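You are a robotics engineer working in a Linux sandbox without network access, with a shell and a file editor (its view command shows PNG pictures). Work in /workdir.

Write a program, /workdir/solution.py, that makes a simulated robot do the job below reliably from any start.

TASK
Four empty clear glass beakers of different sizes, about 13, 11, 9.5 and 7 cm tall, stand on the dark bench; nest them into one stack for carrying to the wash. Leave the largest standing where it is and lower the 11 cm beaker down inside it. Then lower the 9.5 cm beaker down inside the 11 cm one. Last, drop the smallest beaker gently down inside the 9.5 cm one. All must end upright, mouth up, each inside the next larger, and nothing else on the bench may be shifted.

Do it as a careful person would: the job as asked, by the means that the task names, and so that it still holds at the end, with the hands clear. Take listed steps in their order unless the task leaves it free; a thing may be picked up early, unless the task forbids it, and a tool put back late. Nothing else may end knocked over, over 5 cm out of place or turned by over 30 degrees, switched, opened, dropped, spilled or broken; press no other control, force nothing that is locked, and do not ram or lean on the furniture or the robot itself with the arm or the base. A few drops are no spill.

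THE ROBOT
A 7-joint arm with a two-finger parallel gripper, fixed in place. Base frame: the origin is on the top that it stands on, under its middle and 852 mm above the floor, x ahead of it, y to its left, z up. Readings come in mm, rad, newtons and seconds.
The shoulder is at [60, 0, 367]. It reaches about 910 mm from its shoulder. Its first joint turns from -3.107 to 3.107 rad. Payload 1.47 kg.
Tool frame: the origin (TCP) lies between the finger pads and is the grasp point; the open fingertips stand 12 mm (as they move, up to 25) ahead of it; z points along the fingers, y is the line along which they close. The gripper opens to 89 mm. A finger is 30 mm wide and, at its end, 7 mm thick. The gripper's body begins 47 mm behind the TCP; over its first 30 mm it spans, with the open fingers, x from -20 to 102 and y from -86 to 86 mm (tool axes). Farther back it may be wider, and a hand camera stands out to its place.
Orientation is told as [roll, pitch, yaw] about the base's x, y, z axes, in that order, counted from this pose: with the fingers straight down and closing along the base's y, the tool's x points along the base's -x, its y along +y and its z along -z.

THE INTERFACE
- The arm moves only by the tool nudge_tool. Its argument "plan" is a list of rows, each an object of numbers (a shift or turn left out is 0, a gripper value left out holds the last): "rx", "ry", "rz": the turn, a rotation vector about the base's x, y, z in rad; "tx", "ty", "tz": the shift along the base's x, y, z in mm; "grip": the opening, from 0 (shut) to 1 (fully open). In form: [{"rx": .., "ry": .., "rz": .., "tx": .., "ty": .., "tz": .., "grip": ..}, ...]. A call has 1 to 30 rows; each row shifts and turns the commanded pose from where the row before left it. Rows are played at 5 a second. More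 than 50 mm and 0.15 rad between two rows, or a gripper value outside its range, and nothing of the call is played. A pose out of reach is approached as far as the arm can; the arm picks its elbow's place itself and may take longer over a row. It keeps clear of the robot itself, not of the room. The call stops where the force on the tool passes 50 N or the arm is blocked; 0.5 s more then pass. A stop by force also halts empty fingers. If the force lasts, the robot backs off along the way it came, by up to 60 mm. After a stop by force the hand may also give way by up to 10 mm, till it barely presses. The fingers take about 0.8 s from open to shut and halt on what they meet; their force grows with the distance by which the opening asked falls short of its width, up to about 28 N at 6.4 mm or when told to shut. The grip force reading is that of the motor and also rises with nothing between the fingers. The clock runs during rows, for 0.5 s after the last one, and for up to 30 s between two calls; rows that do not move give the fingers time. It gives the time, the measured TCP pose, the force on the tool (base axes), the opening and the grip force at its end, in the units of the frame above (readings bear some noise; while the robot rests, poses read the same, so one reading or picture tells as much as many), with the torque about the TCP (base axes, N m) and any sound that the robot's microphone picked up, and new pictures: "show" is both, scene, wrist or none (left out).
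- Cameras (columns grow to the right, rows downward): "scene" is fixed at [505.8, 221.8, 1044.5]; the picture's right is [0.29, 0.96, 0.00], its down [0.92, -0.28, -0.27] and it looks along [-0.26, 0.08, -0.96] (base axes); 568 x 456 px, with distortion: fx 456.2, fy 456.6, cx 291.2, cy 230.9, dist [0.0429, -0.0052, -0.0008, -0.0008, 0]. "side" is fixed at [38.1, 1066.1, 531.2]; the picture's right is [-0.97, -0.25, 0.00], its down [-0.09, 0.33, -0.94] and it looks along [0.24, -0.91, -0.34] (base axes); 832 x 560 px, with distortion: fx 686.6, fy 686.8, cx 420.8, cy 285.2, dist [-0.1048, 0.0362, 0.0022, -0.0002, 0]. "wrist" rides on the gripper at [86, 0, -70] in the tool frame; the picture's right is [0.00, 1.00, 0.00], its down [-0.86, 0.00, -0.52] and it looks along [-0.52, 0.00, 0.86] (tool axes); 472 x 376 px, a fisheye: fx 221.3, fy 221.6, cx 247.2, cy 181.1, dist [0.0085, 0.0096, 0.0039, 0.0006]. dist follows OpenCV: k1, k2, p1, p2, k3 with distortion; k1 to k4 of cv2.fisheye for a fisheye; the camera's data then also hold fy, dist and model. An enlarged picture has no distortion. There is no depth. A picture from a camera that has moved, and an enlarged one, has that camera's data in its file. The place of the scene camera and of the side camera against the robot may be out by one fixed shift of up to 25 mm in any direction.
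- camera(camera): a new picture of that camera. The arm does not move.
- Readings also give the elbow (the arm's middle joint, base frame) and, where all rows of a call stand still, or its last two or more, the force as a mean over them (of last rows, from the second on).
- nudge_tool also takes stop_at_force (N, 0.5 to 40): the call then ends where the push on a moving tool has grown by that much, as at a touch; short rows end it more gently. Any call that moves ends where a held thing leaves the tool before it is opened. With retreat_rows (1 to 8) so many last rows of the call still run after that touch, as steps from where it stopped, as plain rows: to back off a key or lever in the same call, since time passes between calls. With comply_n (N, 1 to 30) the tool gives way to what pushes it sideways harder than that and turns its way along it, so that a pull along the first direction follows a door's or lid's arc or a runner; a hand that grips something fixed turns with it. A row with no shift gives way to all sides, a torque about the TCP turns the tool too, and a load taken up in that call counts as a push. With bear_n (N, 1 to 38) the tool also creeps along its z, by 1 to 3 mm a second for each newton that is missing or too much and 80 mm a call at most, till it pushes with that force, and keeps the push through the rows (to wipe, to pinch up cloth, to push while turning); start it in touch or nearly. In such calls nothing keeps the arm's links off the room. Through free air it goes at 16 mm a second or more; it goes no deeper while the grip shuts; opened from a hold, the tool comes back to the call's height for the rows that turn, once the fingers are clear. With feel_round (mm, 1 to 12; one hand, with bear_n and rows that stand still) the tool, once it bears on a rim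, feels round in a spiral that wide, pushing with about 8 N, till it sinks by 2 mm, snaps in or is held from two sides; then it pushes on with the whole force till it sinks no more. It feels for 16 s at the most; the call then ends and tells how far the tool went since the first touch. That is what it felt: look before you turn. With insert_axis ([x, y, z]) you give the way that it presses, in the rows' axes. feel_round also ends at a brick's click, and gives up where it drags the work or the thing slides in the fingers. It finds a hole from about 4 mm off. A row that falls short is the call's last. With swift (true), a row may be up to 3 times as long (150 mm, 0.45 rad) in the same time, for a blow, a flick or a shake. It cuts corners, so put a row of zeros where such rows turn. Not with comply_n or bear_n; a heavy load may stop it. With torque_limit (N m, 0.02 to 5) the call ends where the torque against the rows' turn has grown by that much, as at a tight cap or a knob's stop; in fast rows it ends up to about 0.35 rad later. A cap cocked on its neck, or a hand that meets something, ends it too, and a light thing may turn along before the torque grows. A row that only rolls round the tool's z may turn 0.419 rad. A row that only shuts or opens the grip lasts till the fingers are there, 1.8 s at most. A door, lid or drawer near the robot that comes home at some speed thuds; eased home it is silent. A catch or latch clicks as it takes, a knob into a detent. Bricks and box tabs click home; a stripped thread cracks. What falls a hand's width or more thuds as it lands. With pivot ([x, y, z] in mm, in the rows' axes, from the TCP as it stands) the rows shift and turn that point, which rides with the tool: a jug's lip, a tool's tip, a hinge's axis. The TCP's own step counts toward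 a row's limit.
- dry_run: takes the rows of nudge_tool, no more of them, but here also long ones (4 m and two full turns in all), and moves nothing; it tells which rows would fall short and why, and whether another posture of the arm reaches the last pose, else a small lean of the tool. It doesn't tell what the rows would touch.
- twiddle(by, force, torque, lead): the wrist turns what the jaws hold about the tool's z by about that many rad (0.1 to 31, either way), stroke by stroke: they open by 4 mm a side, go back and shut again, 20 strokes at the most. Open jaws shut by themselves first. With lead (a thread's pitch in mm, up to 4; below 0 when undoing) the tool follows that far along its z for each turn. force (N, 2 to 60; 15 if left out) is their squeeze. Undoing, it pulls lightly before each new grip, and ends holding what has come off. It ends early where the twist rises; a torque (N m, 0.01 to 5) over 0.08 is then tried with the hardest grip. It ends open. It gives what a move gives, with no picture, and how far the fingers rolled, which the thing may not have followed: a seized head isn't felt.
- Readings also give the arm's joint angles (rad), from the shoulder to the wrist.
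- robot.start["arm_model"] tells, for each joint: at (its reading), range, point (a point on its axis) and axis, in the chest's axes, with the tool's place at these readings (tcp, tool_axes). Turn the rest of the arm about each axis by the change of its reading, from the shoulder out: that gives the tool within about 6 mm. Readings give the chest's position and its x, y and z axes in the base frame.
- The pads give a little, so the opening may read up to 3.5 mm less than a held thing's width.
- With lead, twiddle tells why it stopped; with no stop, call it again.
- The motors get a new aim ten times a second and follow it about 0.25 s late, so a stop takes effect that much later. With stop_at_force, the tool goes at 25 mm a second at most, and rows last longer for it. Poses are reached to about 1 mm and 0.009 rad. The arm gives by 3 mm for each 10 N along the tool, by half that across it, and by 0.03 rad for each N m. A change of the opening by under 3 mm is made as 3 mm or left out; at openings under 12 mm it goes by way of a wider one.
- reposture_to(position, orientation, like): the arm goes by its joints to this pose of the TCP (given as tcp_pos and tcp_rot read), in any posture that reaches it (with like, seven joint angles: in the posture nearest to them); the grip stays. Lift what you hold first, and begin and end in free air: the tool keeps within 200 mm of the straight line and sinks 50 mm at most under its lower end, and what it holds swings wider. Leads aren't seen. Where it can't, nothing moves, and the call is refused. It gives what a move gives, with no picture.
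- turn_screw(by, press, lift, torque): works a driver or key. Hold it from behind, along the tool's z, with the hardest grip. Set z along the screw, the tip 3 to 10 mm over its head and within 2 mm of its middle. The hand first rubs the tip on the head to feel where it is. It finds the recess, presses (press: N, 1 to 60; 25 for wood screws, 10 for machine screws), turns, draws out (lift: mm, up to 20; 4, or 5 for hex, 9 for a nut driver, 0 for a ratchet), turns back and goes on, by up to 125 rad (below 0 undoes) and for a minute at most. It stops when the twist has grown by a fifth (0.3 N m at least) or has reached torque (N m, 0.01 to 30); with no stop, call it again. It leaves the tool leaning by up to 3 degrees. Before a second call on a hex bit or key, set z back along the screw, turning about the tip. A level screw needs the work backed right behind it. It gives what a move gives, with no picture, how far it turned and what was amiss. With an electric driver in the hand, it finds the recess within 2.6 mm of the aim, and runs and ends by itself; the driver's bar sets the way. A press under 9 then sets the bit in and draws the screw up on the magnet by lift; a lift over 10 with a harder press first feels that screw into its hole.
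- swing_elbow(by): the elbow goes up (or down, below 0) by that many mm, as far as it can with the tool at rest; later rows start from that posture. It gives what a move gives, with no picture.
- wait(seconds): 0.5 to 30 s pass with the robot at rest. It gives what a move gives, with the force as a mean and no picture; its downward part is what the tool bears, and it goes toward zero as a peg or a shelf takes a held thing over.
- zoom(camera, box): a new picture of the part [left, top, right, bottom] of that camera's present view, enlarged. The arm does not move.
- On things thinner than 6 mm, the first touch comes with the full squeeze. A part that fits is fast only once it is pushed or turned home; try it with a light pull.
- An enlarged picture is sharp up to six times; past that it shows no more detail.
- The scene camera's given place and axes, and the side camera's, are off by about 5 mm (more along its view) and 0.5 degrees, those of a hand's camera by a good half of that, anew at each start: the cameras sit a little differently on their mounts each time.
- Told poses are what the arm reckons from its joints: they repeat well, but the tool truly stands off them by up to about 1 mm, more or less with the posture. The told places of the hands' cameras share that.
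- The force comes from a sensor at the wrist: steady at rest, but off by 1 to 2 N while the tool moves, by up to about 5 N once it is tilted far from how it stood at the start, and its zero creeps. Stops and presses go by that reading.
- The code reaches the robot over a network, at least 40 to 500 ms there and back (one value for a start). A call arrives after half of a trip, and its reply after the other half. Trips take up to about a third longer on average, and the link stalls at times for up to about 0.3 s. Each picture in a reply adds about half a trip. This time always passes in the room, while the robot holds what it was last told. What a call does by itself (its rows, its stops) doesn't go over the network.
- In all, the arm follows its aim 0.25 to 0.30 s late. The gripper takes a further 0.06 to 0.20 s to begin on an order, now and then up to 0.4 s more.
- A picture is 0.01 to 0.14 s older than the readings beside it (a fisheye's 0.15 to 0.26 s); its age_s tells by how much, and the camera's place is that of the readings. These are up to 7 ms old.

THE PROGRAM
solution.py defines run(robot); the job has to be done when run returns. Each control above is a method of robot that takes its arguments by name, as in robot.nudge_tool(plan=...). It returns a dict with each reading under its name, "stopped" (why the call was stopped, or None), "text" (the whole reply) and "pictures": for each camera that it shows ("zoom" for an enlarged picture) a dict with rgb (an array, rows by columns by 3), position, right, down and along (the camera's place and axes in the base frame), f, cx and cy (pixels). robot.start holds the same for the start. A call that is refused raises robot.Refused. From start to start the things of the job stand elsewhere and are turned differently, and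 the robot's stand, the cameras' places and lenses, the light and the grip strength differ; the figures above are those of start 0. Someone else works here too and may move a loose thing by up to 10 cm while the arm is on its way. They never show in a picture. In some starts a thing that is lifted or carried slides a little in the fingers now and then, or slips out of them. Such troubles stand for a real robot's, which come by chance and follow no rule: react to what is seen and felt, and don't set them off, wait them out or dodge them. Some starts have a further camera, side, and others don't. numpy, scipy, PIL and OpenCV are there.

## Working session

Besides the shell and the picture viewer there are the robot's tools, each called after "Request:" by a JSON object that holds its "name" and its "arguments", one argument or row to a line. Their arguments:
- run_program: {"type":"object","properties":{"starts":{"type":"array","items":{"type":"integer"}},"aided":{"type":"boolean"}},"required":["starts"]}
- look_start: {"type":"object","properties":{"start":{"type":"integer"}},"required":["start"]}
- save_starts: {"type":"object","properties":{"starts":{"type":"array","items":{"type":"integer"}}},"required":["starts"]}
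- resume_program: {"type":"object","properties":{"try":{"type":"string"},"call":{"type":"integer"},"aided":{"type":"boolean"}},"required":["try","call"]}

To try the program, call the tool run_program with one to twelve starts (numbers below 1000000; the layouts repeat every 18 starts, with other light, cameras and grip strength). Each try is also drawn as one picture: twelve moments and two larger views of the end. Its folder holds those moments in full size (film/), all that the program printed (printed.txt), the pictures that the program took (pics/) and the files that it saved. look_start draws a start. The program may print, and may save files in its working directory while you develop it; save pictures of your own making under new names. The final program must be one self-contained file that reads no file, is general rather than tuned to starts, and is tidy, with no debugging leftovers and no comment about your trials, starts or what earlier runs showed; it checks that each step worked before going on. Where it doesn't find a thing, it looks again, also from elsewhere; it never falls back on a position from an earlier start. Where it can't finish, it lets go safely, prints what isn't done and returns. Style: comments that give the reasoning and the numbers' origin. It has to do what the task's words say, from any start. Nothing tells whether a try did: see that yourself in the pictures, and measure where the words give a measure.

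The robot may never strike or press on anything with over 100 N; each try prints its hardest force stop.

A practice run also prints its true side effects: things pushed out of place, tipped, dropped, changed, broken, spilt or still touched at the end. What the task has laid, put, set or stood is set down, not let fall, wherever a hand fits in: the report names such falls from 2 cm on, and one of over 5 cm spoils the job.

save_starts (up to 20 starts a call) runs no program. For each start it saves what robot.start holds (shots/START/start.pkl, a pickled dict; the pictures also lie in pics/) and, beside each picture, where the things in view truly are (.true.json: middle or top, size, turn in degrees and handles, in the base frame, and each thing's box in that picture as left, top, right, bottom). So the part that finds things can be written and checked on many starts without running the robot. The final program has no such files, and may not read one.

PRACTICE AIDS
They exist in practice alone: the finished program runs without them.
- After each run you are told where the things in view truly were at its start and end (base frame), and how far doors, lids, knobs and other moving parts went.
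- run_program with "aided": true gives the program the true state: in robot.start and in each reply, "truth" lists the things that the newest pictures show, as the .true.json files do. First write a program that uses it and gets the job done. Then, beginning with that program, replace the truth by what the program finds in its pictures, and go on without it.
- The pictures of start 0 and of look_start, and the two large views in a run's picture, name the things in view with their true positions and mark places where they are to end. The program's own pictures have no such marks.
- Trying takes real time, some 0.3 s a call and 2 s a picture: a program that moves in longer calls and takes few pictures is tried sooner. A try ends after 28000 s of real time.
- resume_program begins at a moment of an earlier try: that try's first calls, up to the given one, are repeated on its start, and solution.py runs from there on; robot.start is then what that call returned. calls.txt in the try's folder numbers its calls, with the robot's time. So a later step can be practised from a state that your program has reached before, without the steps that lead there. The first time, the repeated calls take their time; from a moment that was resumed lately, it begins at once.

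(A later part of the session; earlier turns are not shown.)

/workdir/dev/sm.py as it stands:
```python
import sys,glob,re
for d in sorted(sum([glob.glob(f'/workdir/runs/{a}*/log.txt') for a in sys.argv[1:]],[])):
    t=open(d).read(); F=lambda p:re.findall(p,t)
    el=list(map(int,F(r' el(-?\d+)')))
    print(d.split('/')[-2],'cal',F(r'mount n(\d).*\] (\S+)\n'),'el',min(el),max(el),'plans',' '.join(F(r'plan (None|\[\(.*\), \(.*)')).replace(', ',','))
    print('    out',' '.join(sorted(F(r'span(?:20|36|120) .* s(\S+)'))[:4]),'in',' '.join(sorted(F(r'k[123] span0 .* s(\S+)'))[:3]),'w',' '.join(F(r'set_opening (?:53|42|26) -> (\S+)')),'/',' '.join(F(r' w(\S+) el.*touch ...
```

```bash
cd /workdir && head -60 runs/015_start34/log.txt | cut -c1-200; head -12 runs/015_start34/calls.txt | cut -c1-300
```

```text
   0.0 scan_room 0.25:1[523. 290.] 0.18:3[478. 392.] 0.18:0[307. 308.] 0.16:0[307. 308.]
   0.0 plan [(0, 0.3)]
   6.9 play [424.8  66.7 356.3] err[ 0.1  0.2 -0.6] w88.8 el235 F[-0.1, 0.1, 0.0]   
  14.0 play [457.5 141.2 356.3] err[0.6 0.2 0.6] w88.8 el47 F[0.1, 0.2, -0.1]   
  19.8 play [490.4 215.6 323.4] err[-0.1  0.5 -0.1] w88.8 el-18 F[-0.4, 0.2, 0.5]   
  22.2 play [523. 290. 290.] err[ 0.7 -0.4 -1. ] w88.8 el-99 F[-0.2, 0.4, 0.0]   
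  25.8 fit k1 span36 [541.1 285.4 -11.5] d[18.1 -4.6 -6.5] s0.84
  25.8 scan_room 0.18:3[478. 392.] 0.18:0[307. 308.] 0.16:0[307. 308.]
  25.8 plan [(0, 0.3)]
  33.6 play [423.8 262.7 290. ] err[-0.4  0.2 -0.1] w88.8 el23 F[0.1, 0.6, 0.3]   
  36.3 play [423.6 262.8 290. ] err[-0.   0.4  0.2] w88.8 el38 F[-0.4, 0.3, 0.0]   
  38.9 play [423.8 262.7 290. ] err[ 0.2 -0.1  0.2] w88.8 el97 F[-0.2, 0.6, 0.3]   
  45.6 play [423.7 262.5 290. ] err[-0.1  0.1  0.1] w88.8 el21 F[-0.4, 0.3, 0.0]   
  47.8 play [423.8 262.7 290. ] err[-0.1 -0.1  0. ] w88.8 el21 F[-0.4, 0.7, 0.0]   
  53.3 play [423.8 262.7 290. ] err[ 0.  -0.4  0.7] w88.8 el16 F[-0.4, 0.4, 0.1]   
  55.7 play [423.8 262.7 290. ] err[-0.5 -0.1 -0.2] w88.8 el17 F[0.0, 0.6, 0.2]   
  60.9 play [423.6 262.7 289.9] err[ 0.1 -0.3 -0.6] w88.8 el19 F[-0.2, 0.0, 0.1]   
  63.2 play [423.8 262.7 290. ] err[0.3 0.8 0.1] w88.8 el16 F[-0.1, 0.2, -0.3]   
  63.2 scan_around 0.42:2[367. 128.] 0.41:1[541. 284.] 0.40:1[541. 284.] 0.40:2[364. 128.] 0.39:0[322. 302.] 0.38:1[541. 284.] 0.38:2[364. 128.] 0.34:2[367. 128.] 0.33:1[541. 284.] 0.33:2[367. 128.] 0
  63.2 plan [(0, 0.3)]
  69.0 play [460.  324.8 290. ] err[ 0.1 -0.6  0.2] w88.8 el-87 F[-0.1, 0.1, 0.1]   
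  75.7 play [496. 386. 290.] err[-0.1  1.3  0.7] w88.8 el-120 F[-0.2, 0.7, -0.4]   
  79.1 fit k3 span36 [493.7 387.4 -12.7] d[-2.3  1.4 -7.7] s0.86
  79.1 plan [(0, 0.3)]
  82.7 play [322. 302. 290.] err[ 0.5 -1.3 -0.4] w88.8 el-140 F[0.0, 0.6, -0.1]   
  85.5 fit k0 span36 [318.5 304.8 -11.7] d[-3.5  2.8 -6.7] s0.84
  85.5 plan [(0, 0.3)]
  88.8 play [367. 128. 290.] err[0.2 0.3 0.3] w88.8 el-102 F[-0.2, 0.5, 0.1]   
  90.3 fit k2 span36 [363.7 126.7 -10.8] d[-3.3 -1.3 -5.8] s0.89
  90.3 plan [(0, 0.3)]
  93.2 play [343.8 217.2 289.9] err[-0.2  0.3  0. ] w88.8 el-17 F[-0.2, 0.4, 0.3]   
  95.1 play [320.6 306.  225. ] err[ 0.8 -0.4  0.6] w88.8 el-2 F[-0.6, 0.1, 0.1]   
  96.9 play [289.9 297.6 225. ] err[-0.2 -0.1  0.2] w88.8 el13 F[0.1, 0.4, -0.1]   
  96.9 fit k0 span20 [320.2 305.8 -12. ] d[-0.4 -0.2 -7. ] s0.84
 100.7 play [330.2 293.  185. ] err[ 0.4 -0.  -1.1] w88.8 el3 F[-0.1, 0.5, -0.1]   
 100.7 fit k0 span20 [319.1 306.4 -10.7] d[-1.5  0.4 -5.7] s0.48
 104.0 play [325.6 299.5 179.4] err[-0.1  0.1  0.4] w88.8 el0 F[-0.6, 0.5, 0.2]   
 106.4 play [320.6 306.  175. ] err[ 0.1 -0.1 -0.1] w88.8 el-2 F[-0.1, 0.4, 0.0]   
 106.4 fit k0 span20 [319.4 305.  -11.2] d[-1.3 -0.9 -6.2] s0.88
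 109.8 play [329.3 301.5 180. ] err[ 0.2 -0.5 -0.8] w88.8 el3 F[-0.5, 0.6, -0.1]   
 112.4 play [337.9 297.  185. ] err[ 0.9 -0.1 -0.1] w88.8 el2 F[0.1, 0.3, 0.2]   
 112.4 fit k0 span20 [318.3 305.  -12.1] d[-2.3 -1.  -7.1] s0.82
 116.2 play [323.4 332.1 225. ] err[-0.4  0.3 -0.6] w88.8 el-6 F[-0.1, 0.0, -0.2]   
 116.2 fit k0 span20 [319.  302.4 -11.2] d[-1.6 -3.6 -6.2] s0.75
 116.2 mount n5 [319.6 304.9 121.4] [ 0.1  3.6 -5.6 -6.2 -2.3 -1.2] 1.2
 116.2 plan [(0, 0.3)]
 119.5 play [320.6 306.  184.4] err[-0.1  0.   0.8] w88.8 el0 F[-0.1, 1.0, -0.1]   
 119.5 fit k0 span20 [319.8 304.8  -5.4] d[-0.9 -1.2  0.2] s0.88
 119.5 fit k0 span0 [319.8 304.8  -5.4] d[0.1 0.1 0.2] s0.88
 119.5 fit k1 span0 [324.2 299.5   1.5] d[ 4.6 -5.2  3.1] s0.24
 119.5 plan [(0, 0.3), (0, 0.3)]
 123.0 play [542.8 286.1 174.4] err[-0.  -0.2 -0.3] w88.8 el8 F[-0.1, 0.7, 0.3]   
 123.0 fit k1 span20 [542.9 284.8  -5. ] d[ 0.1 -1.2  0.6] s0.89
 125.7 set_opening 28 -> 28.5 F[0.1, 0.7, 0.0]
 127.1 play [542.6 284.7 147.4] err[-0.2 -0.2  0.2] w28.5 el13 F[-0.1, 0.4, 0.1]   
 130.3 play [542.6 284.7  97.4] err[ 0.1 -0.  -0.3] w28.5 el14 F[-0.1, 0.5, 0.1]  touch 
 130.3 touches False level 102.7
 136.8 set_opening 53 -> 47.2 F[-0.1, 0.7, 0.0]
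 138.2 play [542.6 284.7 107.4] err[-0.3 -0.3 -0.4] w47.2 el13 F[-0.3, 0.9, -1.3]   
 140.9 play [542.6 284.7 247.4] err[0.1 0.1 0.4] w47.2 el8 F[-0.4, 0.5, -1.2]   
1 0.2 s zoom
2 1.5 s zoom
3 2.4 s zoom
4 3.6 s zoom
5 6.9 s nudge_tool
6 8.3 s swing_elbow
7 10.1 s swing_elbow
8 11.5 s swing_elbow
9 14.0 s nudge_tool
10 15.1 s swing_elbow
11 16.2 s swing_elbow
12 17.4 s swing_elbow
```

Request:
{"name": "run_program", "arguments": {
  "starts": [36,38,39,41,42,43]
}}

```text
start 36: the program ran to its end; ended at 181 s after 108 calls; force stops 0; side effects: none; picture: runs/016_start36/film.png
truly, at the start (base frame, mm): glass beaker middle [440.0, 356.0, 50.0], turned -153.0 degrees; beaker top [258.0, 157.0, -2.0], turned -27.0 degrees; dirty glass beaker middle [117.0, 297.0, 42.0], turned -122.0 degrees; beaker top [440.0, 356.0, -2.0], turned -153.0 degrees; glass beaker middle [594.0, 300.0, 29.0], turned 141.0 degrees; dirty beaker top [117.0, 297.0, -2.0], turned -122.0 degrees; glass beaker middle [258.0, 157.0, 58.0], turned -27.0 degrees
truly, at the end (base frame, mm): glass beaker middle [258.0, 157.0, 54.0], turned -157.0 degrees; beaker top [259.0, 157.0, -2.0], turned -27.0 degrees; dirty glass beaker middle [258.0, 157.0, 50.0], turned -161.0 degrees; beaker top [258.0, 157.0, 2.0], turned -157.0 degrees; glass beaker middle [257.0, 157.0, 41.0], turned 150.0 degrees; dirty beaker top [258.0, 157.0, 6.0], turned -161.0 degrees; glass beaker middle [259.0, 157.0, 58.0], turned -27.0 degrees; ring binder middle [418.0, -117.0, 153.0], turned -137.0 degrees; ring binder middle [356.0, -174.0, 153.0], turned -137.0 degrees; ring binder middle [293.0, -232.0, 153.0], turned -137.0 degrees; pen middle [515.0, 0.0, -1.0], turned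 -47.0 degrees
truly, parts that move: stapler arm turns from 0 (shut) to 9 (open) degrees: -0 at the start, -0 to -0 on the way, -0 at the end; sixth assay bench cabinet top drawer slides from 0 (shut) to 430 (open) mm: 0 at the start, 0 to 0 on the way, 0 at the end
All four beakers stand nested.

start 38: the program ran to its end; ended at 194 s after 109 calls; force stops 0; side effects: none; picture: runs/016_start38/film.png
truly, at the start (base frame, mm): glass beaker middle [387.0, 497.0, 49.0], turned -142.0 degrees; beaker top [385.0, 189.0, -3.0], turned -42.0 degrees; dirty glass beaker middle [289.0, 389.0, 41.0], turned -22.0 degrees; beaker top [387.0, 497.0, -3.0], turned -142.0 degrees; glass beaker middle [502.0, 294.0, 28.0], turned 13.0 degrees; dirty beaker top [289.0, 389.0, -3.0], turned -22.0 degrees; glass beaker middle [385.0, 189.0, 57.0], turned -42.0 degrees; ring binder middle [372.0, -143.0, 152.0], turned -138.0 degrees; ring binder middle [309.0, -200.0, 152.0], turned -138.0 degrees
truly, at the end (base frame, mm): glass beaker middle [385.0, 189.0, 53.0], turned -169.0 degrees; beaker top [385.0, 189.0, -3.0], turned -42.0 degrees; dirty glass beaker middle [385.0, 190.0, 49.0], turned -52.0 degrees; beaker top [385.0, 189.0, 1.0], turned -169.0 degrees; glass beaker middle [387.0, 190.0, 40.0], turned 10.0 degrees; dirty beaker top [385.0, 190.0, 5.0], turned -52.0 degrees; glass beaker middle [385.0, 189.0, 57.0], turned -42.0 degrees; safety goggles middle [624.0, 70.0, 30.0], turned -138.0 degrees; ring binder middle [372.0, -143.0, 152.0], turned -138.0 degrees; pen middle [470.0, -28.0, -2.0], turned -48.0 degrees; ring binder middle [309.0, -200.0, 152.0], turned -138.0 degrees
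truly, parts that move: stapler arm turns from 0 (shut) to 9 (open) degrees: -0 at the start, -0 to -0 on the way, -0 at the end; sixth assay bench cabinet top drawer slides from 0 (shut) to 430 (open) mm: 0 at the start, 0 to 0 on the way, 0 at the end
All four beakers stand nested.

start 39: the program ran to its end; ended at 166 s after 105 calls; force stops 0; side effects: none; picture: runs/016_start39/film.png
truly, at the start (base frame, mm): glass beaker middle [613.0, 516.0, 46.0], turned -62.0 degrees; beaker top [400.0, 323.0, -6.0], turned -131.0 degrees; dirty glass beaker middle [579.0, 378.0, 38.0], turned -125.0 degrees; beaker top [613.0, 516.0, -6.0], turned -62.0 degrees; glass beaker middle [531.0, 161.0, 25.0], turned 160.0 degrees; dirty beaker top [579.0, 378.0, -6.0], turned -125.0 degrees; glass beaker middle [400.0, 323.0, 54.0], turned -131.0 degrees
truly, at the end (base frame, mm): glass beaker middle [400.0, 324.0, 50.0], turned -61.0 degrees; beaker top [400.0, 323.0, -6.0], turned -131.0 degrees; dirty glass beaker middle [399.0, 324.0, 46.0], turned -117.0 degrees; beaker top [400.0, 324.0, -2.0], turned -61.0 degrees; glass beaker middle [397.0, 323.0, 37.0], turned -176.0 degrees; dirty beaker top [399.0, 324.0, 2.0], turned -117.0 degrees; glass beaker middle [400.0, 323.0, 54.0], turned -131.0 degrees; safety goggles middle [675.0, 108.0, 27.0], turned -135.0 degrees; pen middle [527.0, 1.0, -5.0], turned -45.0 degrees
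truly, parts that move: stapler arm turns from 0 (shut) to 9 (open) degrees: -0 at the start, -0 to -0 on the way, -0 at the end; gel imager power switch turns from -10 (shut) to 10 (open) degrees: 10 at the start, 10 to 10 on the way, 10 at the end; fifth assay bench cabinet drawer slides from 0 (shut) to 430 (open) mm: 0 at the start, 0 to 0 on the way, 0 at the end
All four beakers stand nested.

start 41: the program ran to its end; ended at 173 s after 102 calls; force stops 0; side effects: none; picture: runs/016_start41/film.png
truly, at the start (base frame, mm): glass beaker middle [411.0, 361.0, 53.0], turned -85.0 degrees; beaker top [190.0, 261.0, 2.0], turned 9.0 degrees; dirty glass beaker middle [348.0, 212.0, 45.0], turned -47.0 degrees; beaker top [411.0, 361.0, 2.0], turned -85.0 degrees; glass beaker middle [630.0, 242.0, 33.0], turned 3.0 degrees; dirty beaker top [348.0, 212.0, 2.0], turned -47.0 degrees; tip box middle [688.0, 66.0, 680.0], turned -143.0 degrees; glass beaker middle [190.0, 261.0, 61.0], turned 9.0 degrees
truly, at the end (base frame, mm): glass beaker middle [188.0, 262.0, 57.0], turned -68.0 degrees; beaker top [188.0, 261.0, 2.0], turned 8.0 degrees; dirty glass beaker middle [187.0, 262.0, 53.0], turned -20.0 degrees; beaker top [188.0, 262.0, 6.0], turned -68.0 degrees; glass beaker middle [185.0, 264.0, 45.0], turned 47.0 degrees; dirty beaker top [187.0, 262.0, 10.0], turned -20.0 degrees; glass beaker middle [188.0, 261.0, 61.0], turned 8.0 degrees
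truly, parts that move: stapler arm turns from 0 (shut) to 9 (open) degrees: -0 at the start, -0 to -0 on the way, -0 at the end; sixth assay bench cabinet top drawer slides from 0 (shut) to 430 (open) mm: 0 at the start, 0 to 0 on the way, 0 at the end
All four beakers stand nested.

start 42: the program ran to its end; ended at 179 s after 107 calls; force stops 0; side effects: none; picture: runs/016_start42/film.png
truly, at the start (base frame, mm): glass beaker middle [433.0, 511.0, 46.0], turned -43.0 degrees; beaker top [348.0, 200.0, -6.0], turned -127.0 degrees; dirty glass beaker middle [198.0, 348.0, 38.0], turned -56.0 degrees; beaker top [433.0, 511.0, -6.0], turned -43.0 degrees; glass beaker middle [568.0, 277.0, 25.0], turned -168.0 degrees; dirty beaker top [198.0, 348.0, -6.0], turned -56.0 degrees
truly, at the end (base frame, mm): glass beaker middle [348.0, 199.0, 50.0], turned -62.0 degrees; beaker top [349.0, 199.0, -6.0], turned -127.0 degrees; dirty glass beaker middle [348.0, 197.0, 46.0], turned -90.0 degrees; beaker top [348.0, 199.0, -2.0], turned -62.0 degrees; glass beaker middle [352.0, 197.0, 37.0], turned -160.0 degrees; dirty beaker top [348.0, 197.0, 2.0], turned -90.0 degrees; glass beaker middle [349.0, 199.0, 54.0], turned -127.0 degrees; ring binder middle [435.0, -120.0, 149.0], turned -134.0 degrees; pen middle [525.0, 1.0, -5.0], turned -44.0 degrees; ring binder middle [376.0, -181.0, 149.0], turned -134.0 degrees; safety goggles middle [672.0, 110.0, 28.0], turned -134.0 degrees
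truly, parts that move: stapler arm turns from 0 (shut) to 9 (open) degrees: -0 at the start, -0 to -0 on the way, -0 at the end; sixth assay bench cabinet top drawer slides from 0 (shut) to 430 (open) mm: 0 at the start, 0 to 0 on the way, 0 at the end
All four beakers stand nested.

start 43: the program ran to its end; ended at 210 s after 114 calls; force stops 0; side effects: none; picture: runs/016_start43/film.png
truly, at the start (base frame, mm): glass beaker middle [408.0, 399.0, 50.0], turned 122.0 degrees; beaker top [397.0, 227.0, -2.0], turned 40.0 degrees; dirty glass beaker middle [256.0, 473.0, 41.0], turned 180.0 degrees; beaker top [408.0, 399.0, -2.0], turned 122.0 degrees; glass beaker middle [515.0, 465.0, 29.0], turned -139.0 degrees; dirty beaker top [256.0, 473.0, -2.0], turned 180.0 degrees; glass beaker middle [397.0, 227.0, 58.0], turned 40.0 degrees
truly, at the end (base frame, mm): glass beaker middle [395.0, 228.0, 54.0], turned 106.0 degrees; beaker top [396.0, 227.0, -2.0], turned 40.0 degrees; dirty glass beaker middle [394.0, 228.0, 49.0], turned 146.0 degrees; beaker top [395.0, 228.0, 2.0], turned 106.0 degrees; glass beaker middle [394.0, 230.0, 41.0], turned -159.0 degrees; dirty beaker top [394.0, 228.0, 6.0], turned 146.0 degrees; glass beaker middle [396.0, 227.0, 58.0], turned 40.0 degrees; safety goggles middle [647.0, 99.0, 31.0], turned -138.0 degrees; ring binder middle [395.0, -115.0, 153.0], turned -138.0 degrees; pen middle [493.0, 0.0, -1.0], turned -48.0 degrees; ring binder middle [332.0, -172.0, 153.0], turned -138.0 degrees
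truly, parts that move: stapler arm turns from 0 (shut) to 9 (open) degrees: -0 at the start, -0 to -0 on the way, -0 at the end; sixth assay bench cabinet top drawer slides from 0 (shut) to 430 (open) mm: 0 at the start, 0 to 0 on the way, 0 at the end; fifth assay bench cabinet drawer slides from 0 (shut) to 430 (open) mm: 0 at the start, 0 to 0 on the way, 0 at the end
All four beakers stand nested.
```

```bash
cd /workdir && python dev/sm.py 016
```

```text
016_start36 cal [('5', '1.8')] el -33 140 plans [(0,0.3),(0,0.3)] [(0,0.3),(0,0.3)] [(0,0.3),(0,0.3)]
    out 0.58 0.76 0.77 0.78 in 0.25 0.63 0.70 w 48.0 37.5 21.6 / 48.0 36.9 21.6 sway 0.74 [ 0. -0.6 ] 0.90 [0.6 0.6] 0.81 [0. 0.6] touch 107.1 100.7 97.5
016_start38 cal [('5', '0.9')] el -49 20 plans [(0,0.3),(0,0.3)] [(0,0.3),(0,0.3)] [(0,0.3),(0,0.3)]
    out 0.50 0.53 0.53 0.56 in 0.15 0.48 0.50 w 48.0 36.8 22.4 / 48.0 36.0 22.8 sway 0.56 [-1.2 0. ] 0.74 [0.6 0.6] 0.66 [0. 0. 0.] touch 106.8 99.8 96.9
016_start39 cal [('5', '1.1')] el -22 13 plans [(14,0.3),(14,0.3)] [(0,0.3),(0,0.3)] [(0,0.3),(0,0.3)]
    out 0.52 0.62 0.62 0.63 in 0.23 0.54 0.54 w 46.4 38.2 23.8 / 46.4 37.4 22.6 sway 0.38 [ 0. -1.2 ] 0.63 [0.6 0. ] 0.74 [-1.2 0. ] touch 108.0 100.2 97.2
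016_start41 cal [('5', '1.0')] el -56 122 plans [(0,0.3),(0,0.3)] [(0,0.3),(0,0.3)] [(0,0.3),(0,0.3)]
    out 0.50 0.71 0.72 0.72 in 0.20 0.49 0.54 w 47.3 36.1 20.0 / 47.3 36.1 20.0 sway 0.80 [0.6 0.6] 0.86 [0. 0.6] 0.79 [ 0. -1.2 ] touch 107.1 100.3 95.3
016_start42 cal [('5', '1.5')] el -32 48 plans [(0,0.3),(0,0.3)] [(0,0.3),(0,0.3)] [(0,0.3),(0,0.3)]
    out 0.60 0.73 0.74 0.76 in 0.25 0.52 0.61 w 47.3 37.2 20.4 / 47.5 36.7 21.1 sway 0.73 [2.4 0.6] 0.93 [1.2 2.4] 0.90 [0.6 0. ] touch 107.2 100.8 95.0
016_start43 cal [('5', '4.1')] el -76 27 plans [(0,0.3),(0,0.3)] [(0,0.3),(0,0.3)] [(0,0.3),(0,0.3)]
    out 0.33 0.67 0.69 0.69 in 0.21 0.56 0.66 w 48.4 38.1 23.9 / 49.3 38.1 23.2 sway 0.73 [-1.2 -1.8 ] 0.49 [-0.6 1.8 ] 0.71 [1.8 0.6] touch 107.2 100.9 97.5
```

Request:
{"name": "run_program", "arguments": {
  "starts": [40,45,46,47,48,49,51,53]
}}

```text
start 40: the program ran to its end; ended at 222 s after 126 calls; force stops 0; side effects: none; picture: runs/017_start40/film.png
truly, at the start (base frame, mm): glass beaker middle [514.0, 450.0, 52.0], turned -74.0 degrees; beaker top [411.0, 297.0, 0.0], turned 38.0 degrees; dirty glass beaker middle [162.0, 329.0, 44.0], turned -156.0 degrees; beaker top [514.0, 450.0, 0.0], turned -74.0 degrees; glass beaker middle [746.0, 417.0, 31.0], turned -178.0 degrees; dirty beaker top [162.0, 329.0, 0.0], turned -156.0 degrees; glass beaker middle [411.0, 297.0, 60.0], turned 38.0 degrees
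truly, at the end (base frame, mm): glass beaker middle [411.0, 298.0, 56.0], turned -79.0 degrees; beaker top [411.0, 297.0, 0.0], turned 38.0 degrees; dirty glass beaker middle [410.0, 299.0, 52.0], turned 170.0 degrees; beaker top [411.0, 298.0, 4.0], turned -79.0 degrees; glass beaker middle [407.0, 300.0, 43.0], turned 174.0 degrees; dirty beaker top [410.0, 299.0, 8.0], turned 170.0 degrees; glass beaker middle [411.0, 297.0, 60.0], turned 38.0 degrees; safety goggles middle [675.0, 57.0, 34.0], turned -138.0 degrees; rubber stamp middle [693.0, 518.0, 35.0], turned -138.0 degrees
truly, parts that move: stapler arm turns from 0 (shut) to 9 (open) degrees: -0 at the start, -0 to -0 on the way, -0 at the end; sixth assay bench cabinet top drawer slides from 0 (shut) to 430 (open) mm: 0 at the start, 0 to 0 on the way, 0 at the end; fifth assay bench cabinet drawer slides from 0 (shut) to 430 (open) mm: 0 at the start, 0 to 0 on the way, 0 at the end
All four beakers stand nested.

start 45: the program ran to its end; ended at 214 s after 117 calls; force stops 0; side effects: none; picture: runs/017_start45/film.png
truly, at the start (base frame, mm): glass beaker middle [308.0, 520.0, 55.0], turned 72.0 degrees; beaker top [514.0, 457.0, 3.0], turned 102.0 degrees; dirty glass beaker middle [299.0, 260.0, 47.0], turned -120.0 degrees; beaker top [308.0, 520.0, 3.0], turned 72.0 degrees; glass beaker middle [681.0, 436.0, 34.0], turned -115.0 degrees; dirty beaker top [299.0, 260.0, 3.0], turned -120.0 degrees; tip box middle [566.0, 48.0, 681.0], turned -136.0 degrees; tip box middle [670.0, 152.0, 681.0], turned -139.0 degrees; media bottle middle [448.0, -64.0, 739.0], turned -144.0 degrees
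truly, at the end (base frame, mm): glass beaker middle [515.0, 457.0, 59.0], turned 53.0 degrees; beaker top [515.0, 457.0, 3.0], turned 102.0 degrees; dirty glass beaker middle [515.0, 457.0, 55.0], turned -122.0 degrees; beaker top [515.0, 457.0, 7.0], turned 53.0 degrees; glass beaker middle [516.0, 454.0, 46.0], turned -108.0 degrees; dirty beaker top [515.0, 457.0, 11.0], turned -122.0 degrees; glass beaker middle [515.0, 457.0, 63.0], turned 102.0 degrees; rubber stamp middle [623.0, 545.0, 38.0], turned -136.0 degrees; batch card middle [523.0, 619.0, 0.0], turned -136.0 degrees; stapler arm middle [794.0, 296.0, 40.0], turned to -0.0 degrees (shut 0.0, open 9.0); stapler middle [795.0, 297.0, 15.0], turned -116.0 degrees; safety goggles middle [623.0, 88.0, 37.0], turned -136.0 degrees
truly, parts that move: stapler arm turns from 0 (shut) to 9 (open) degrees: -0 at the start, -0 to -0 on the way, -0 at the end; gel imager power switch turns from -10 (shut) to 10 (open) degrees: 10 at the start, 10 to 10 on the way, 10 at the end; fifth assay bench cabinet drawer slides from 0 (shut) to 430 (open) mm: 0 at the start, 0 to 0 on the way, 0 at the end; sixth assay bench cabinet top drawer slides from 0 (shut) to 430 (open) mm: 0 at the start, 0 to 0 on the way, 0 at the end
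All four beakers stand nested.

start 46: the program ran to its end; ended at 221 s after 109 calls; force stops 0; side effects: none; picture: runs/017_start46/film.png
truly, at the start (base frame, mm): glass beaker middle [568.0, 553.0, 51.0], turned -83.0 degrees; beaker top [354.0, 184.0, -1.0], turned -146.0 degrees; dirty glass beaker middle [110.0, 331.0, 43.0], turned 54.0 degrees; beaker top [568.0, 553.0, -1.0], turned -83.0 degrees; glass beaker middle [552.0, 305.0, 30.0], turned 177.0 degrees; dirty beaker top [110.0, 331.0, -1.0], turned 54.0 degrees; ring binder middle [407.0, -139.0, 154.0], turned -132.0 degrees; glass beaker middle [354.0, 184.0, 59.0], turned -146.0 degrees; ring binder middle [350.0, -202.0, 154.0], turned -132.0 degrees; tip box middle [580.0, 58.0, 678.0], turned -132.0 degrees; media bottle middle [470.0, -63.0, 735.0], turned -140.0 degrees; pen middle [491.0, -14.0, 0.0], turned -42.0 degrees; safety goggles middle [634.0, 101.0, 33.0], turned -132.0 degrees; ring binder middle [293.0, -266.0, 154.0], turned -132.0 degrees; tip box middle [677.0, 168.0, 678.0], turned -135.0 degrees
truly, at the end (base frame, mm): glass beaker middle [355.0, 185.0, 55.0], turned -116.0 degrees; beaker top [354.0, 185.0, -1.0], turned -146.0 degrees; dirty glass beaker middle [355.0, 186.0, 51.0], turned 6.0 degrees; beaker top [355.0, 185.0, 3.0], turned -116.0 degrees; glass beaker middle [354.0, 186.0, 42.0], turned -172.0 degrees; dirty beaker top [355.0, 186.0, 7.0], turned 6.0 degrees; glass beaker middle [354.0, 185.0, 59.0], turned -146.0 degrees; ring binder middle [407.0, -139.0, 154.0], turned -132.0 degrees; safety goggles middle [634.0, 101.0, 33.0], turned -132.0 degrees; pen middle [491.0, -14.0, 0.0], turned -42.0 degrees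; ring binder middle [350.0, -202.0, 154.0], turned -132.0 degrees
truly, parts that move: stapler arm turns from 0 (shut) to 9 (open) degrees: -0 at the start, -0 to -0 on the way, -0 at the end; sixth assay bench cabinet top drawer slides from 0 (shut) to 430 (open) mm: 0 at the start, 0 to 0 on the way, 0 at the end; fifth assay bench cabinet drawer slides from 0 (shut) to 430 (open) mm: 0 at the start, 0 to 0 on the way, 0 at the end
All four beakers stand nested.

start 47: the program ran to its end; ended at 176 s after 105 calls; force stops 0; side effects: none; picture: runs/017_start47/film.png
truly, at the start (base frame, mm): glass beaker middle [358.0, 482.0, 50.0], turned -13.0 degrees; beaker top [297.0, 289.0, -2.0], turned -20.0 degrees; dirty glass beaker middle [185.0, 396.0, 42.0], turned -102.0 degrees; beaker top [358.0, 482.0, -2.0], turned -13.0 degrees; glass beaker middle [644.0, 301.0, 29.0], turned 168.0 degrees; dirty beaker top [185.0, 396.0, -2.0], turned -102.0 degrees; glass beaker middle [297.0, 289.0, 58.0], turned -20.0 degrees
truly, at the end (base frame, mm): glass beaker middle [297.0, 288.0, 54.0], turned -21.0 degrees; beaker top [297.0, 289.0, -2.0], turned -20.0 degrees; dirty glass beaker middle [297.0, 289.0, 50.0], turned -123.0 degrees; beaker top [297.0, 288.0, 2.0], turned -21.0 degrees; glass beaker middle [299.0, 290.0, 41.0], turned -168.0 degrees; dirty beaker top [297.0, 289.0, 6.0], turned -123.0 degrees; glass beaker middle [297.0, 289.0, 58.0], turned -20.0 degrees; ring binder middle [396.0, -102.0, 153.0], turned -134.0 degrees; safety goggles middle [630.0, 130.0, 32.0], turned -134.0 degrees; pen middle [485.0, 20.0, -1.0], turned -44.0 degrees
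truly, parts that move: stapler arm turns from 0 (shut) to 9 (open) degrees: -0 at the start, -0 to -0 on the way, -0 at the end; sixth assay bench cabinet top drawer slides from 0 (shut) to 430 (open) mm: 0 at the start, 0 to 0 on the way, 0 at the end
All four beakers stand nested.

start 48: the program ran to its end; ended at 170 s after 102 calls; force stops 0; side effects: none; picture: runs/017_start48/film.png
truly, at the start (base frame, mm): glass beaker middle [472.0, 486.0, 53.0], turned -155.0 degrees; beaker top [481.0, 227.0, 2.0], turned -99.0 degrees; dirty glass beaker middle [237.0, 221.0, 45.0], turned 176.0 degrees; beaker top [472.0, 486.0, 2.0], turned -155.0 degrees; glass beaker middle [604.0, 356.0, 33.0], turned -19.0 degrees; dirty beaker top [237.0, 221.0, 2.0], turned 176.0 degrees; glass beaker middle [481.0, 227.0, 61.0], turned -99.0 degrees; safety goggles middle [658.0, 104.0, 35.0], turned -133.0 degrees; ring binder middle [427.0, -132.0, 157.0], turned -133.0 degrees; pen middle [514.0, -8.0, 3.0], turned -43.0 degrees
truly, at the end (base frame, mm): glass beaker middle [481.0, 228.0, 57.0], turned -176.0 degrees; beaker top [481.0, 227.0, 2.0], turned -99.0 degrees; dirty glass beaker middle [481.0, 228.0, 53.0], turned 155.0 degrees; beaker top [481.0, 228.0, 6.0], turned -176.0 degrees; glass beaker middle [481.0, 229.0, 45.0], turned -25.0 degrees; dirty beaker top [481.0, 228.0, 10.0], turned 155.0 degrees; glass beaker middle [481.0, 227.0, 61.0], turned -99.0 degrees; safety goggles middle [658.0, 104.0, 35.0], turned -133.0 degrees; pen middle [514.0, -8.0, 3.0], turned -43.0 degrees; ring binder middle [427.0, -132.0, 157.0], turned -133.0 degrees; stapler arm middle [818.0, 322.0, 39.0], turned to -0.0 degrees (shut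 0.0, open 9.0); rubber stamp middle [747.0, 457.0, 37.0], turned -133.0 degrees; stapler middle [819.0, 323.0, 14.0], turned -113.0 degrees
truly, parts that move: stapler arm turns from 0 (shut) to 9 (open) degrees: -0 at the start, -0 to -0 on the way, -0 at the end; sixth assay bench cabinet top drawer slides from 0 (shut) to 430 (open) mm: 0 at the start, 0 to 0 on the way, 0 at the end
All four beakers stand nested.

start 49: the program ran to its end; ended at 280 s after 179 calls; force stops 0; side effects: none; picture: runs/017_start49/film.png
truly, at the start (base frame, mm): glass beaker middle [263.0, 442.0, 50.0], turned -122.0 degrees; beaker top [365.0, 194.0, -1.0], turned -65.0 degrees; dirty glass beaker middle [117.0, 265.0, 42.0], turned 39.0 degrees; beaker top [263.0, 442.0, -1.0], turned -122.0 degrees; glass beaker middle [468.0, 267.0, 30.0], turned 41.0 degrees; dirty beaker top [117.0, 265.0, -1.0], turned 39.0 degrees
truly, at the end (base frame, mm): glass beaker middle [263.0, 442.0, 50.0], turned -122.0 degrees; beaker top [365.0, 194.0, -1.0], turned -65.0 degrees; dirty glass beaker middle [117.0, 265.0, 42.0], turned 39.0 degrees; beaker top [263.0, 442.0, -1.0], turned -122.0 degrees; glass beaker middle [468.0, 267.0, 30.0], turned 41.0 degrees; dirty beaker top [117.0, 265.0, -1.0], turned 39.0 degrees; glass beaker middle [365.0, 194.0, 58.0], turned -65.0 degrees; rubber stamp middle [582.0, 477.0, 34.0], turned -130.0 degrees; batch card middle [500.0, 644.0, -4.0], turned -130.0 degrees
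truly, parts that move: stapler arm turns from 0 (shut) to 9 (open) degrees: -0 at the start, -0 to -0 on the way, -0 at the end
Setback: the views of the 11 cm beaker disagree.
Setback: the views of the 11 cm beaker disagree.
Setback: the views of the 11 cm beaker disagree.
Setback: the views of the 11 cm beaker disagree.
Setback: the views of the 11 cm beaker disagree.
Setback: the views of the 11 cm beaker disagree.
Setback: the views of the 11 cm beaker disagree.
Setback: the views of the 11 cm beaker disagree.
Setback: the views of the 11 cm beaker disagree.
Not done: the 11 cm beaker is not in the 13 cm beaker.
Not done: the 9.5 cm beaker is not in the 11 cm beaker.
Not done: the 7 cm beaker is not in the 9.5 cm beaker.

start 51: the program ran to its end; ended at 235 s after 145 calls; force stops 0; side effects: none; picture: runs/017_start51/film.png
truly, at the start (base frame, mm): glass beaker middle [455.0, 504.0, 47.0], turned -145.0 degrees; beaker top [256.0, 123.0, -4.0], turned 121.0 degrees; dirty glass beaker middle [317.0, 571.0, 39.0], turned 141.0 degrees; beaker top [455.0, 504.0, -4.0], turned -145.0 degrees; glass beaker middle [518.0, 231.0, 27.0], turned 61.0 degrees; dirty beaker top [317.0, 571.0, -4.0], turned 141.0 degrees
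truly, at the end (base frame, mm): glass beaker middle [455.0, 504.0, 47.0], turned -145.0 degrees; beaker top [256.0, 123.0, -4.0], turned 121.0 degrees; dirty glass beaker middle [317.0, 571.0, 39.0], turned 141.0 degrees; beaker top [455.0, 504.0, -4.0], turned -145.0 degrees; glass beaker middle [518.0, 231.0, 27.0], turned 61.0 degrees; dirty beaker top [317.0, 571.0, -4.0], turned 141.0 degrees; safety goggles middle [638.0, 121.0, 29.0], turned -134.0 degrees; pen middle [491.0, 12.0, -3.0], turned -44.0 degrees; glass beaker middle [256.0, 123.0, 55.0], turned 121.0 degrees; stapler arm middle [802.0, 336.0, 33.0], turned to -0.0 degrees (shut 0.0, open 9.0); stapler middle [803.0, 337.0, 8.0], turned -114.0 degrees; rubber stamp middle [622.0, 510.0, 31.0], turned -134.0 degrees; ring binder middle [402.0, -110.0, 151.0], turned -134.0 degrees; ring binder middle [343.0, -171.0, 151.0], turned -134.0 degrees
truly, parts that move: stapler arm turns from 0 (shut) to 9 (open) degrees: -0 at the start, -0 to -0 on the way, -0 at the end
Setback: a move was stopped (stopped in row 9: the arm was blocked; the commanded pose is now the measured one).
Setback: a move was stopped (stopped in row 6: the arm was blocked (forearm on something outside); the commanded pose is now the measured one).
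Setback: a move was stopped (stopped in row 4: the arm was blocked (forearm on something outside); the commanded pose is now the measured one).
Setback: a move was stopped (stopped in row 3: the arm was blocked (forearm on something outside); the commanded pose is now the measured one).
Setback: a move was stopped (stopped in row 9: the arm was blocked (forearm on something outside); the commanded pose is now the measured one).
Setback: a move was stopped (stopped in row 5: the arm was blocked (forearm on something outside); the commanded pose is now the measured one).
Setback: a move was stopped (stopped in row 4: the arm was blocked (forearm on something outside); the commanded pose is now the measured one).
Setback: a move was stopped (stopped in row 9: the arm was blocked (forearm on something outside); the commanded pose is now the measured one).
Setback: a move was stopped (stopped in row 9: the arm was blocked (forearm on something outside); the commanded pose is now the measured one).
Not done: the 11 cm beaker is not in the 13 cm beaker.
Not done: the 9.5 cm beaker is not in the 11 cm beaker.
Not done: the 7 cm beaker is not in the 9.5 cm beaker.

start 53: the program ran to its end; ended at 273 s after 156 calls; force stops 0; side effects: none; picture: runs/017_start53/film.png
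truly, at the start (base frame, mm): glass beaker middle [355.0, 230.0, 47.0], turned 165.0 degrees; beaker top [457.0, -102.0, -4.0], turned 152.0 degrees; dirty glass beaker middle [579.0, -24.0, 39.0], turned -97.0 degrees; beaker top [355.0, 230.0, -4.0], turned 165.0 degrees; glass beaker middle [843.0, -121.0, 27.0], turned 156.0 degrees; dirty beaker top [579.0, -24.0, -4.0], turned -97.0 degrees; ring binder middle [175.0, -293.0, 151.0], turned -175.0 degrees; ring binder middle [90.0, -300.0, 151.0], turned -175.0 degrees; pen middle [322.0, -260.0, -3.0], turned -85.0 degrees; ring binder middle [5.0, -308.0, 151.0], turned -175.0 degrees; glass beaker middle [457.0, -102.0, 55.0], turned 152.0 degrees; safety goggles middle [504.0, -275.0, 29.0], turned -175.0 degrees; tip box middle [436.0, -269.0, 674.0], turned -176.0 degrees; ring binder middle [-79.0, -315.0, 151.0], turned -175.0 degrees
truly, at the end (base frame, mm): glass beaker middle [456.0, -102.0, 51.0], turned 112.0 degrees; beaker top [457.0, -102.0, -4.0], turned 152.0 degrees; dirty glass beaker middle [456.0, -102.0, 47.0], turned -108.0 degrees; beaker top [456.0, -102.0, 0.0], turned 112.0 degrees; glass beaker middle [456.0, -102.0, 39.0], turned 162.0 degrees; dirty beaker top [456.0, -102.0, 4.0], turned -108.0 degrees; glass beaker middle [457.0, -102.0, 55.0], turned 152.0 degrees; safety goggles middle [504.0, -275.0, 29.0], turned -175.0 degrees; pen middle [322.0, -260.0, -3.0], turned -85.0 degrees; ring binder middle [175.0, -293.0, 151.0], turned -175.0 degrees; stapler arm middle [769.0, -222.0, 33.0], turned to -0.0 degrees (shut 0.0, open 9.0); tip box middle [436.0, -269.0, 674.0], turned -176.0 degrees; stapler middle [771.0, -222.0, 8.0], turned -155.0 degrees; ring binder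 middle [90.0, -300.0, 151.0], turned -175.0 degrees; tip box middle [582.0, -255.0, 674.0], turned -178.0 degrees; rubber stamp middle [804.0, -28.0, 31.0], turned -175.0 degrees
truly, parts that move: stapler arm turns from 0 (shut) to 9 (open) degrees: -0 at the start, -0 to -0 on the way, -0 at the end; sixth assay bench cabinet top drawer slides from 0 (shut) to 430 (open) mm: 0 at the start, 0 to 0 on the way, 0 at the end; fifth assay bench cabinet drawer slides from 0 (shut) to 430 (open) mm: 0 at the start, 0 to 0 on the way, 0 at the end
Setback: a move was stopped (stopped in row 9: the arm was blocked; the commanded pose is now the measured one).
Setback: a move was stopped (stopped in row 2: the arm was blocked (forearm on something outside); the commanded pose is now the measured one).
Setback: a move was stopped (stopped in row 2: the arm was blocked; the commanded pose is now the measured one).
Setback: a move was stopped (stopped in row 3: the arm was blocked (forearm on something outside); the commanded pose is now the measured one).
Setback: a move was stopped (stopped in row 2: the arm was blocked; the commanded pose is now the measured one).
Setback: a move was stopped (stopped in row 5: the arm was blocked; the commanded pose is now the measured one).
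Setback: a move was stopped (stopped in row 8: the arm was blocked (forearm on something outside); the commanded pose is now the measured one).
All four beakers stand nested.
```

```bash
cd /workdir && python dev/sm.py 017 | cut -c1-330; echo; head -50 runs/017_start49/log.txt | cut -c1-170
```

```text
017_start40 cal [('5', '1.3')] el -24 50 plans [(0,0.3),(0,0.3)] [(0,0.3),(0,0.3)] None [(28,0.0),(28,0.3)] [(0,0.3),(0,0.3)]
    out 0.17 0.23 0.43 0.53 in 0.20 0.47 0.48 w 47.7 37.2 21.3 / 47.7 36.9 53.7 21.9 sway 0.51 [0.6 0.6] 0.46 [-0.6 0. ] 0.68 [0. 0. 0.] touch 106.5 100.4 48.1 97.1
017_start45 cal [('4', '0.8')] el -35 49 plans [(0,0.3),(0,0.3)] [(0,0.3),(0,0.3)] [(12,0.0),(12,0.3)] [(14,0.3),(14,0.3)] [(0,0.3),(0,0.3)]
    out 0.23 0.53 0.54 0.57 in 0.19 0.54 0.56 w 48.1 36.3 18.9 / 48.1 36.1 54.1 20.0 sway 0.32 [1.8 1.2] 0.73 [3. 0.6] 0.72 [ 0.6 -0.6 ] touch 107.8 100.1 48.8 94.3
017_start46 cal [('5', '1.1')] el -50 41 plans [(12,0.0),(12,0.3)] [(0,0.3),(0,0.3)] [(0,0.3),(0,0.3)]
    out 0.40 0.62 0.62 0.69 in 0.24 0.70 0.72 w 45.6 36.0 20.8 / 45.9 35.6 19.2 sway 0.47 [ 3. -1.8 ] 0.57 [1.8 0. ] 0.85 [-2.4 0.6 ] touch 107.2 100.1 94.1
017_start47 cal [('5', '1.2')] el -26 24 plans [(0,0.3),(0,0.3)] [(0,0.3),(0,0.3)] [(0,0.3),(0,0.3)]
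    out 0.45 0.72 0.73 0.77 in 0.28 0.53 0.55 w 47.2 35.9 22.2 / 47.2 35.9 21.4 sway 0.76 [-0.6 -0.6 ] 0.88 [0. 0. 0.] 0.63 [1.8 0. ] touch 106.9 100.1 96.7
017_start48 cal [('5', '1.5')] el -25 117 plans [(0,0.3),(0,0.3)] [(0,0.3),(0,0.3)] [(0,0.3),(0,0.3)]
    out 0.39 0.53 0.55 0.57 in 0.22 0.53 0.54 w 47.1 37.2 23.6 / 47.1 36.9 22.4 sway 0.46 [0. 0. 0.] 0.77 [0. 1.2] 0.56 [ 0.6 -0.6 ] touch 106.1 99.2 94.8
017_start49 cal [('5', '6.2'), ('5', '6.2'), ('5', '6.2'), ('5', '5.9'), ('5', '6.0'), ('5', '7.9'), ('5', '6.1'), ('5', '6.6'), ('5', '8.0')] el -70 63 plans 
    out 0.38 0.38 0.38 0.39 in  w  /  sway  touch 
017_start51 cal [] el -62 37 plans 
    out 0.58 0.58 0.58 0.58 in  w  /  sway  touch  the forearm leant on something, up to 14 N the forearm leant on something, up to 55 N the forearm leant on something, up to 5 N the forearm leant on something, up to 54 N the forearm leant on something, up to 18 N the forearm leant on something, up to 22 N the forearm leant on s
017_start53 cal [('5', '1.7')] el -57 65 plans [(0,-0.6),(0,-0.6)] [(0,-0.6),(0,-0.6)] None [(26,-0.3),(26,-0.6)] [(0,-0.6),(0,-0.6)]
    out 0.44 0.45 0.67 0.67 in 0.21 0.57 0.58 w 48.2 36.7 22.0 / 49.3 36.0 52.9 22.0 sway 0.79 [0.6 0.6] 0.94 [-1.2 0. ] 0.85 [-0.6 0. ] touch 107.6 99.8 47.9 95.7 the forearm leant on something, up to 14 N the forearm leant on something, up to 31 N the forearm leant on something, up to 20 N the forearm leant on something, up to

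   0.0 scan_room 0.32:0[358. 206.] 0.29:2[112. 275.] 0.28:3[457. 278.] 0.25:1[256. 452.] 0.25:1[256. 452.] 0.25:2[112. 275.] 0.21:2[112. 275.] 0.20:2[112. 275.] 0.18:0[35
   0.0 plan [(0, 0.3)]
   6.8 play [102.2 324.1 416.4] err[ 0.5 -0.7 -0.6] w88.8 el27 F[0.1, -0.2, -0.1]   
   8.8 play [187.4 284.8 416.4] err[-0.5  0.6  0.2] w88.8 el22 F[-0.1, 0.0, 0.1]   
  10.9 play [272.4 245.6 353.3] err[0.4 0.2 0. ] w88.8 el11 F[0.0, 0.1, 0.0]   
  13.0 play [358. 206. 290.] err[-0.3 -0.7 -0.8] w88.8 el4 F[-0.1, -0.2, 0.2]   
  13.0 fit k0 span36 [363.9 193.4  -5. ] d[  5.9 -12.6   0. ] s0.91
  13.0 plan [(0, 0.3)]
  15.7 play [234.8 240.2 289.6] err[-0.4  0.2  0.5] w88.8 el30 F[0.0, -0.1, 0.1]   
  17.6 play [112. 275. 290.] err[0.  0.1 0.5] w88.8 el63 F[0.1, 0.0, 0.0]   
  18.8 fit k2 span36 [117.1 263.7  -4.9] d[  5.1 -11.3   0.1] s0.88
  18.8 plan [(0, 0.3)]
  21.7 play [284.6 276.6 290.2] err[-0.  -0.1 -0.2] w88.8 el-18 F[-0.1, -0.1, -0.3]   
  23.8 play [457. 278. 290.] err[ 0.4 -0.8  0.5] w88.8 el7 F[0.0, -0.1, 0.1]   
  23.8 fit k3 span36 [465.7 266.9  -7.2] d[  8.7 -11.1  -2.2] s0.90
  23.8 plan [(0, 0.3)]
  26.6 play [356.7 364.6 290.2] err[-1.   0.5 -0.1] w88.8 el1 F[0.2, -0.1, 0.0]   
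  28.4 play [256. 452. 290.] err[0.2 0.1 0. ] w88.8 el-0 F[0.2, -0.1, 0.0]   
  28.4 fit k1 span36 [262.3 440.4  -4.2] d[  6.3 -11.6   0.8] s0.91
  28.4 plan [(0, 0.3)]
  30.9 play [262.2 440.2 225. ] err[ 0.6 -0.3  0. ] w88.8 el4 F[-0.2, -0.2, -0.1]   
  32.6 play [230.6 421.3 225. ] err[-0.1  0.3 -0.6] w88.8 el-3 F[0.4, 0.3, -0.6]   
  32.6 fit k1 span20 [262.5 439.9  -6.5] d[ 0.3 -0.3 -1.5] s0.80
  36.2 play [278.1 427.8 185. ] err[0.5 0.5 0. ] w88.8 el12 F[0.4, -0.5, -0.3]   
  36.2 fit k1 span20 [254.3 444.1 -15.2] d[ -7.9   3.9 -10.2] s0.40
  39.1 play [270.4 434.2 180. ] err[-0.8 -0.2  0. ] w88.8 el6 F[0.3, 0.0, 0.1]   
  41.4 play [262.2 440.2 175. ] err[-0.3 -0.8  0.6] w88.8 el-5 F[0.2, 0.0, 0.0]   
  41.4 fit k1 span20 [262.9 440.2  -4.5] d[ 0.8 -0.   0.5] s0.89
  44.3 play [274.  437.4 180.3] err[-0.6 -0.1 -0.3] w88.8 el-12 F[0.3, -0.3, -0.2]   
  46.8 play [286.1 435.3 185. ] err[0.1 0.2 0.1] w88.8 el-26 F[0.3, -0.6, 0.2]   
  46.8 fit k1 span20 [263.3 442.8  -5.6] d[ 1.1  2.6 -0.6] s0.80
  50.3 play [257.  470.1 225. ] err[-0.4 -0.3 -0.4] w88.8 el-17 F[-0.5, -0.5, 0.8]   
  50.3 fit k1 span20 [263.4 441.8  -3.6] d[1.2 1.6 1.4] s0.78
  50.3 mount n5 [262.1 441.  105.6] [-2.1 -0.9 -0.3  2.3 -2.4 -3.4] 6.2
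  50.3 plan [(0, 0.3)]
  53.4 play [262.2 440.2 290. ] err[ 0.1 -0.3 -0.2] w88.8 el-2 F[0.3, 0.0, -0.2]   
  53.4 fit k1 span36 [262.3 440.3  -4.5] d[0.1 0.1 0.5] s0.89
  53.4 plan [(0, -0.6)]
  56.5 play [262.1 440.2 225. ] err[ 0.3 -0.2  0.2] w88.8 el-8 F[0.3, -0.2, -0.1]   
  59.4 play [230.6 421.2 225. ] err[-0.1  0.4  0.1] w88.8 el-3 F[0.3, 0.3, -0.6]   
  59.4 fit k1 span20 [261.7 439.6  -6.3] d[-0.5 -0.5 -1.3] s0.80
  63.0 play [278.1 427.8 185. ] err[-0.2  0.4  0.8] w88.8 el2 F[0.6, -0.2, 0.1]   
  63.0 fit k1 span20 [255.4 444.4 -14.5] d[-6.8  4.2 -9.5] s0.40
  66.0 play [270.  434.2 180.4] err[-0.4 -0.5 -0.8] w88.8 el-9 F[0.2, -0.2, 0.4]   
  68.2 play [262.1 440.2 175. ] err[-0.   0.3  0.2] w88.8 el-20 F[0.1, -0.1, 0.0]   
  68.2 fit k1 span20 [262.8 440.4  -4.4] d[0.7 0.2 0.6] s0.90
  71.2 play [274.1 437.9 180.1] err[ 0.  -0.1 -0.2] w88.8 el-28 F[0.3, -0.3, -0.3]   
  73.7 play [286.1 435.3 185. ] err[ 0.3 -0.5 -0.5] w88.8 el-49 F[0.6, -0.6, 0.3]   
  75.0 fit k1 span20 [263.1 442.6  -5.8] d[ 1.   2.4 -0.8] s0.79
  78.6 play [257.  470.1 225. ] err[ 0.1  0.1 -0.3] w88.8 el-1 F[-0.4, -0.3, 0.7]   
```

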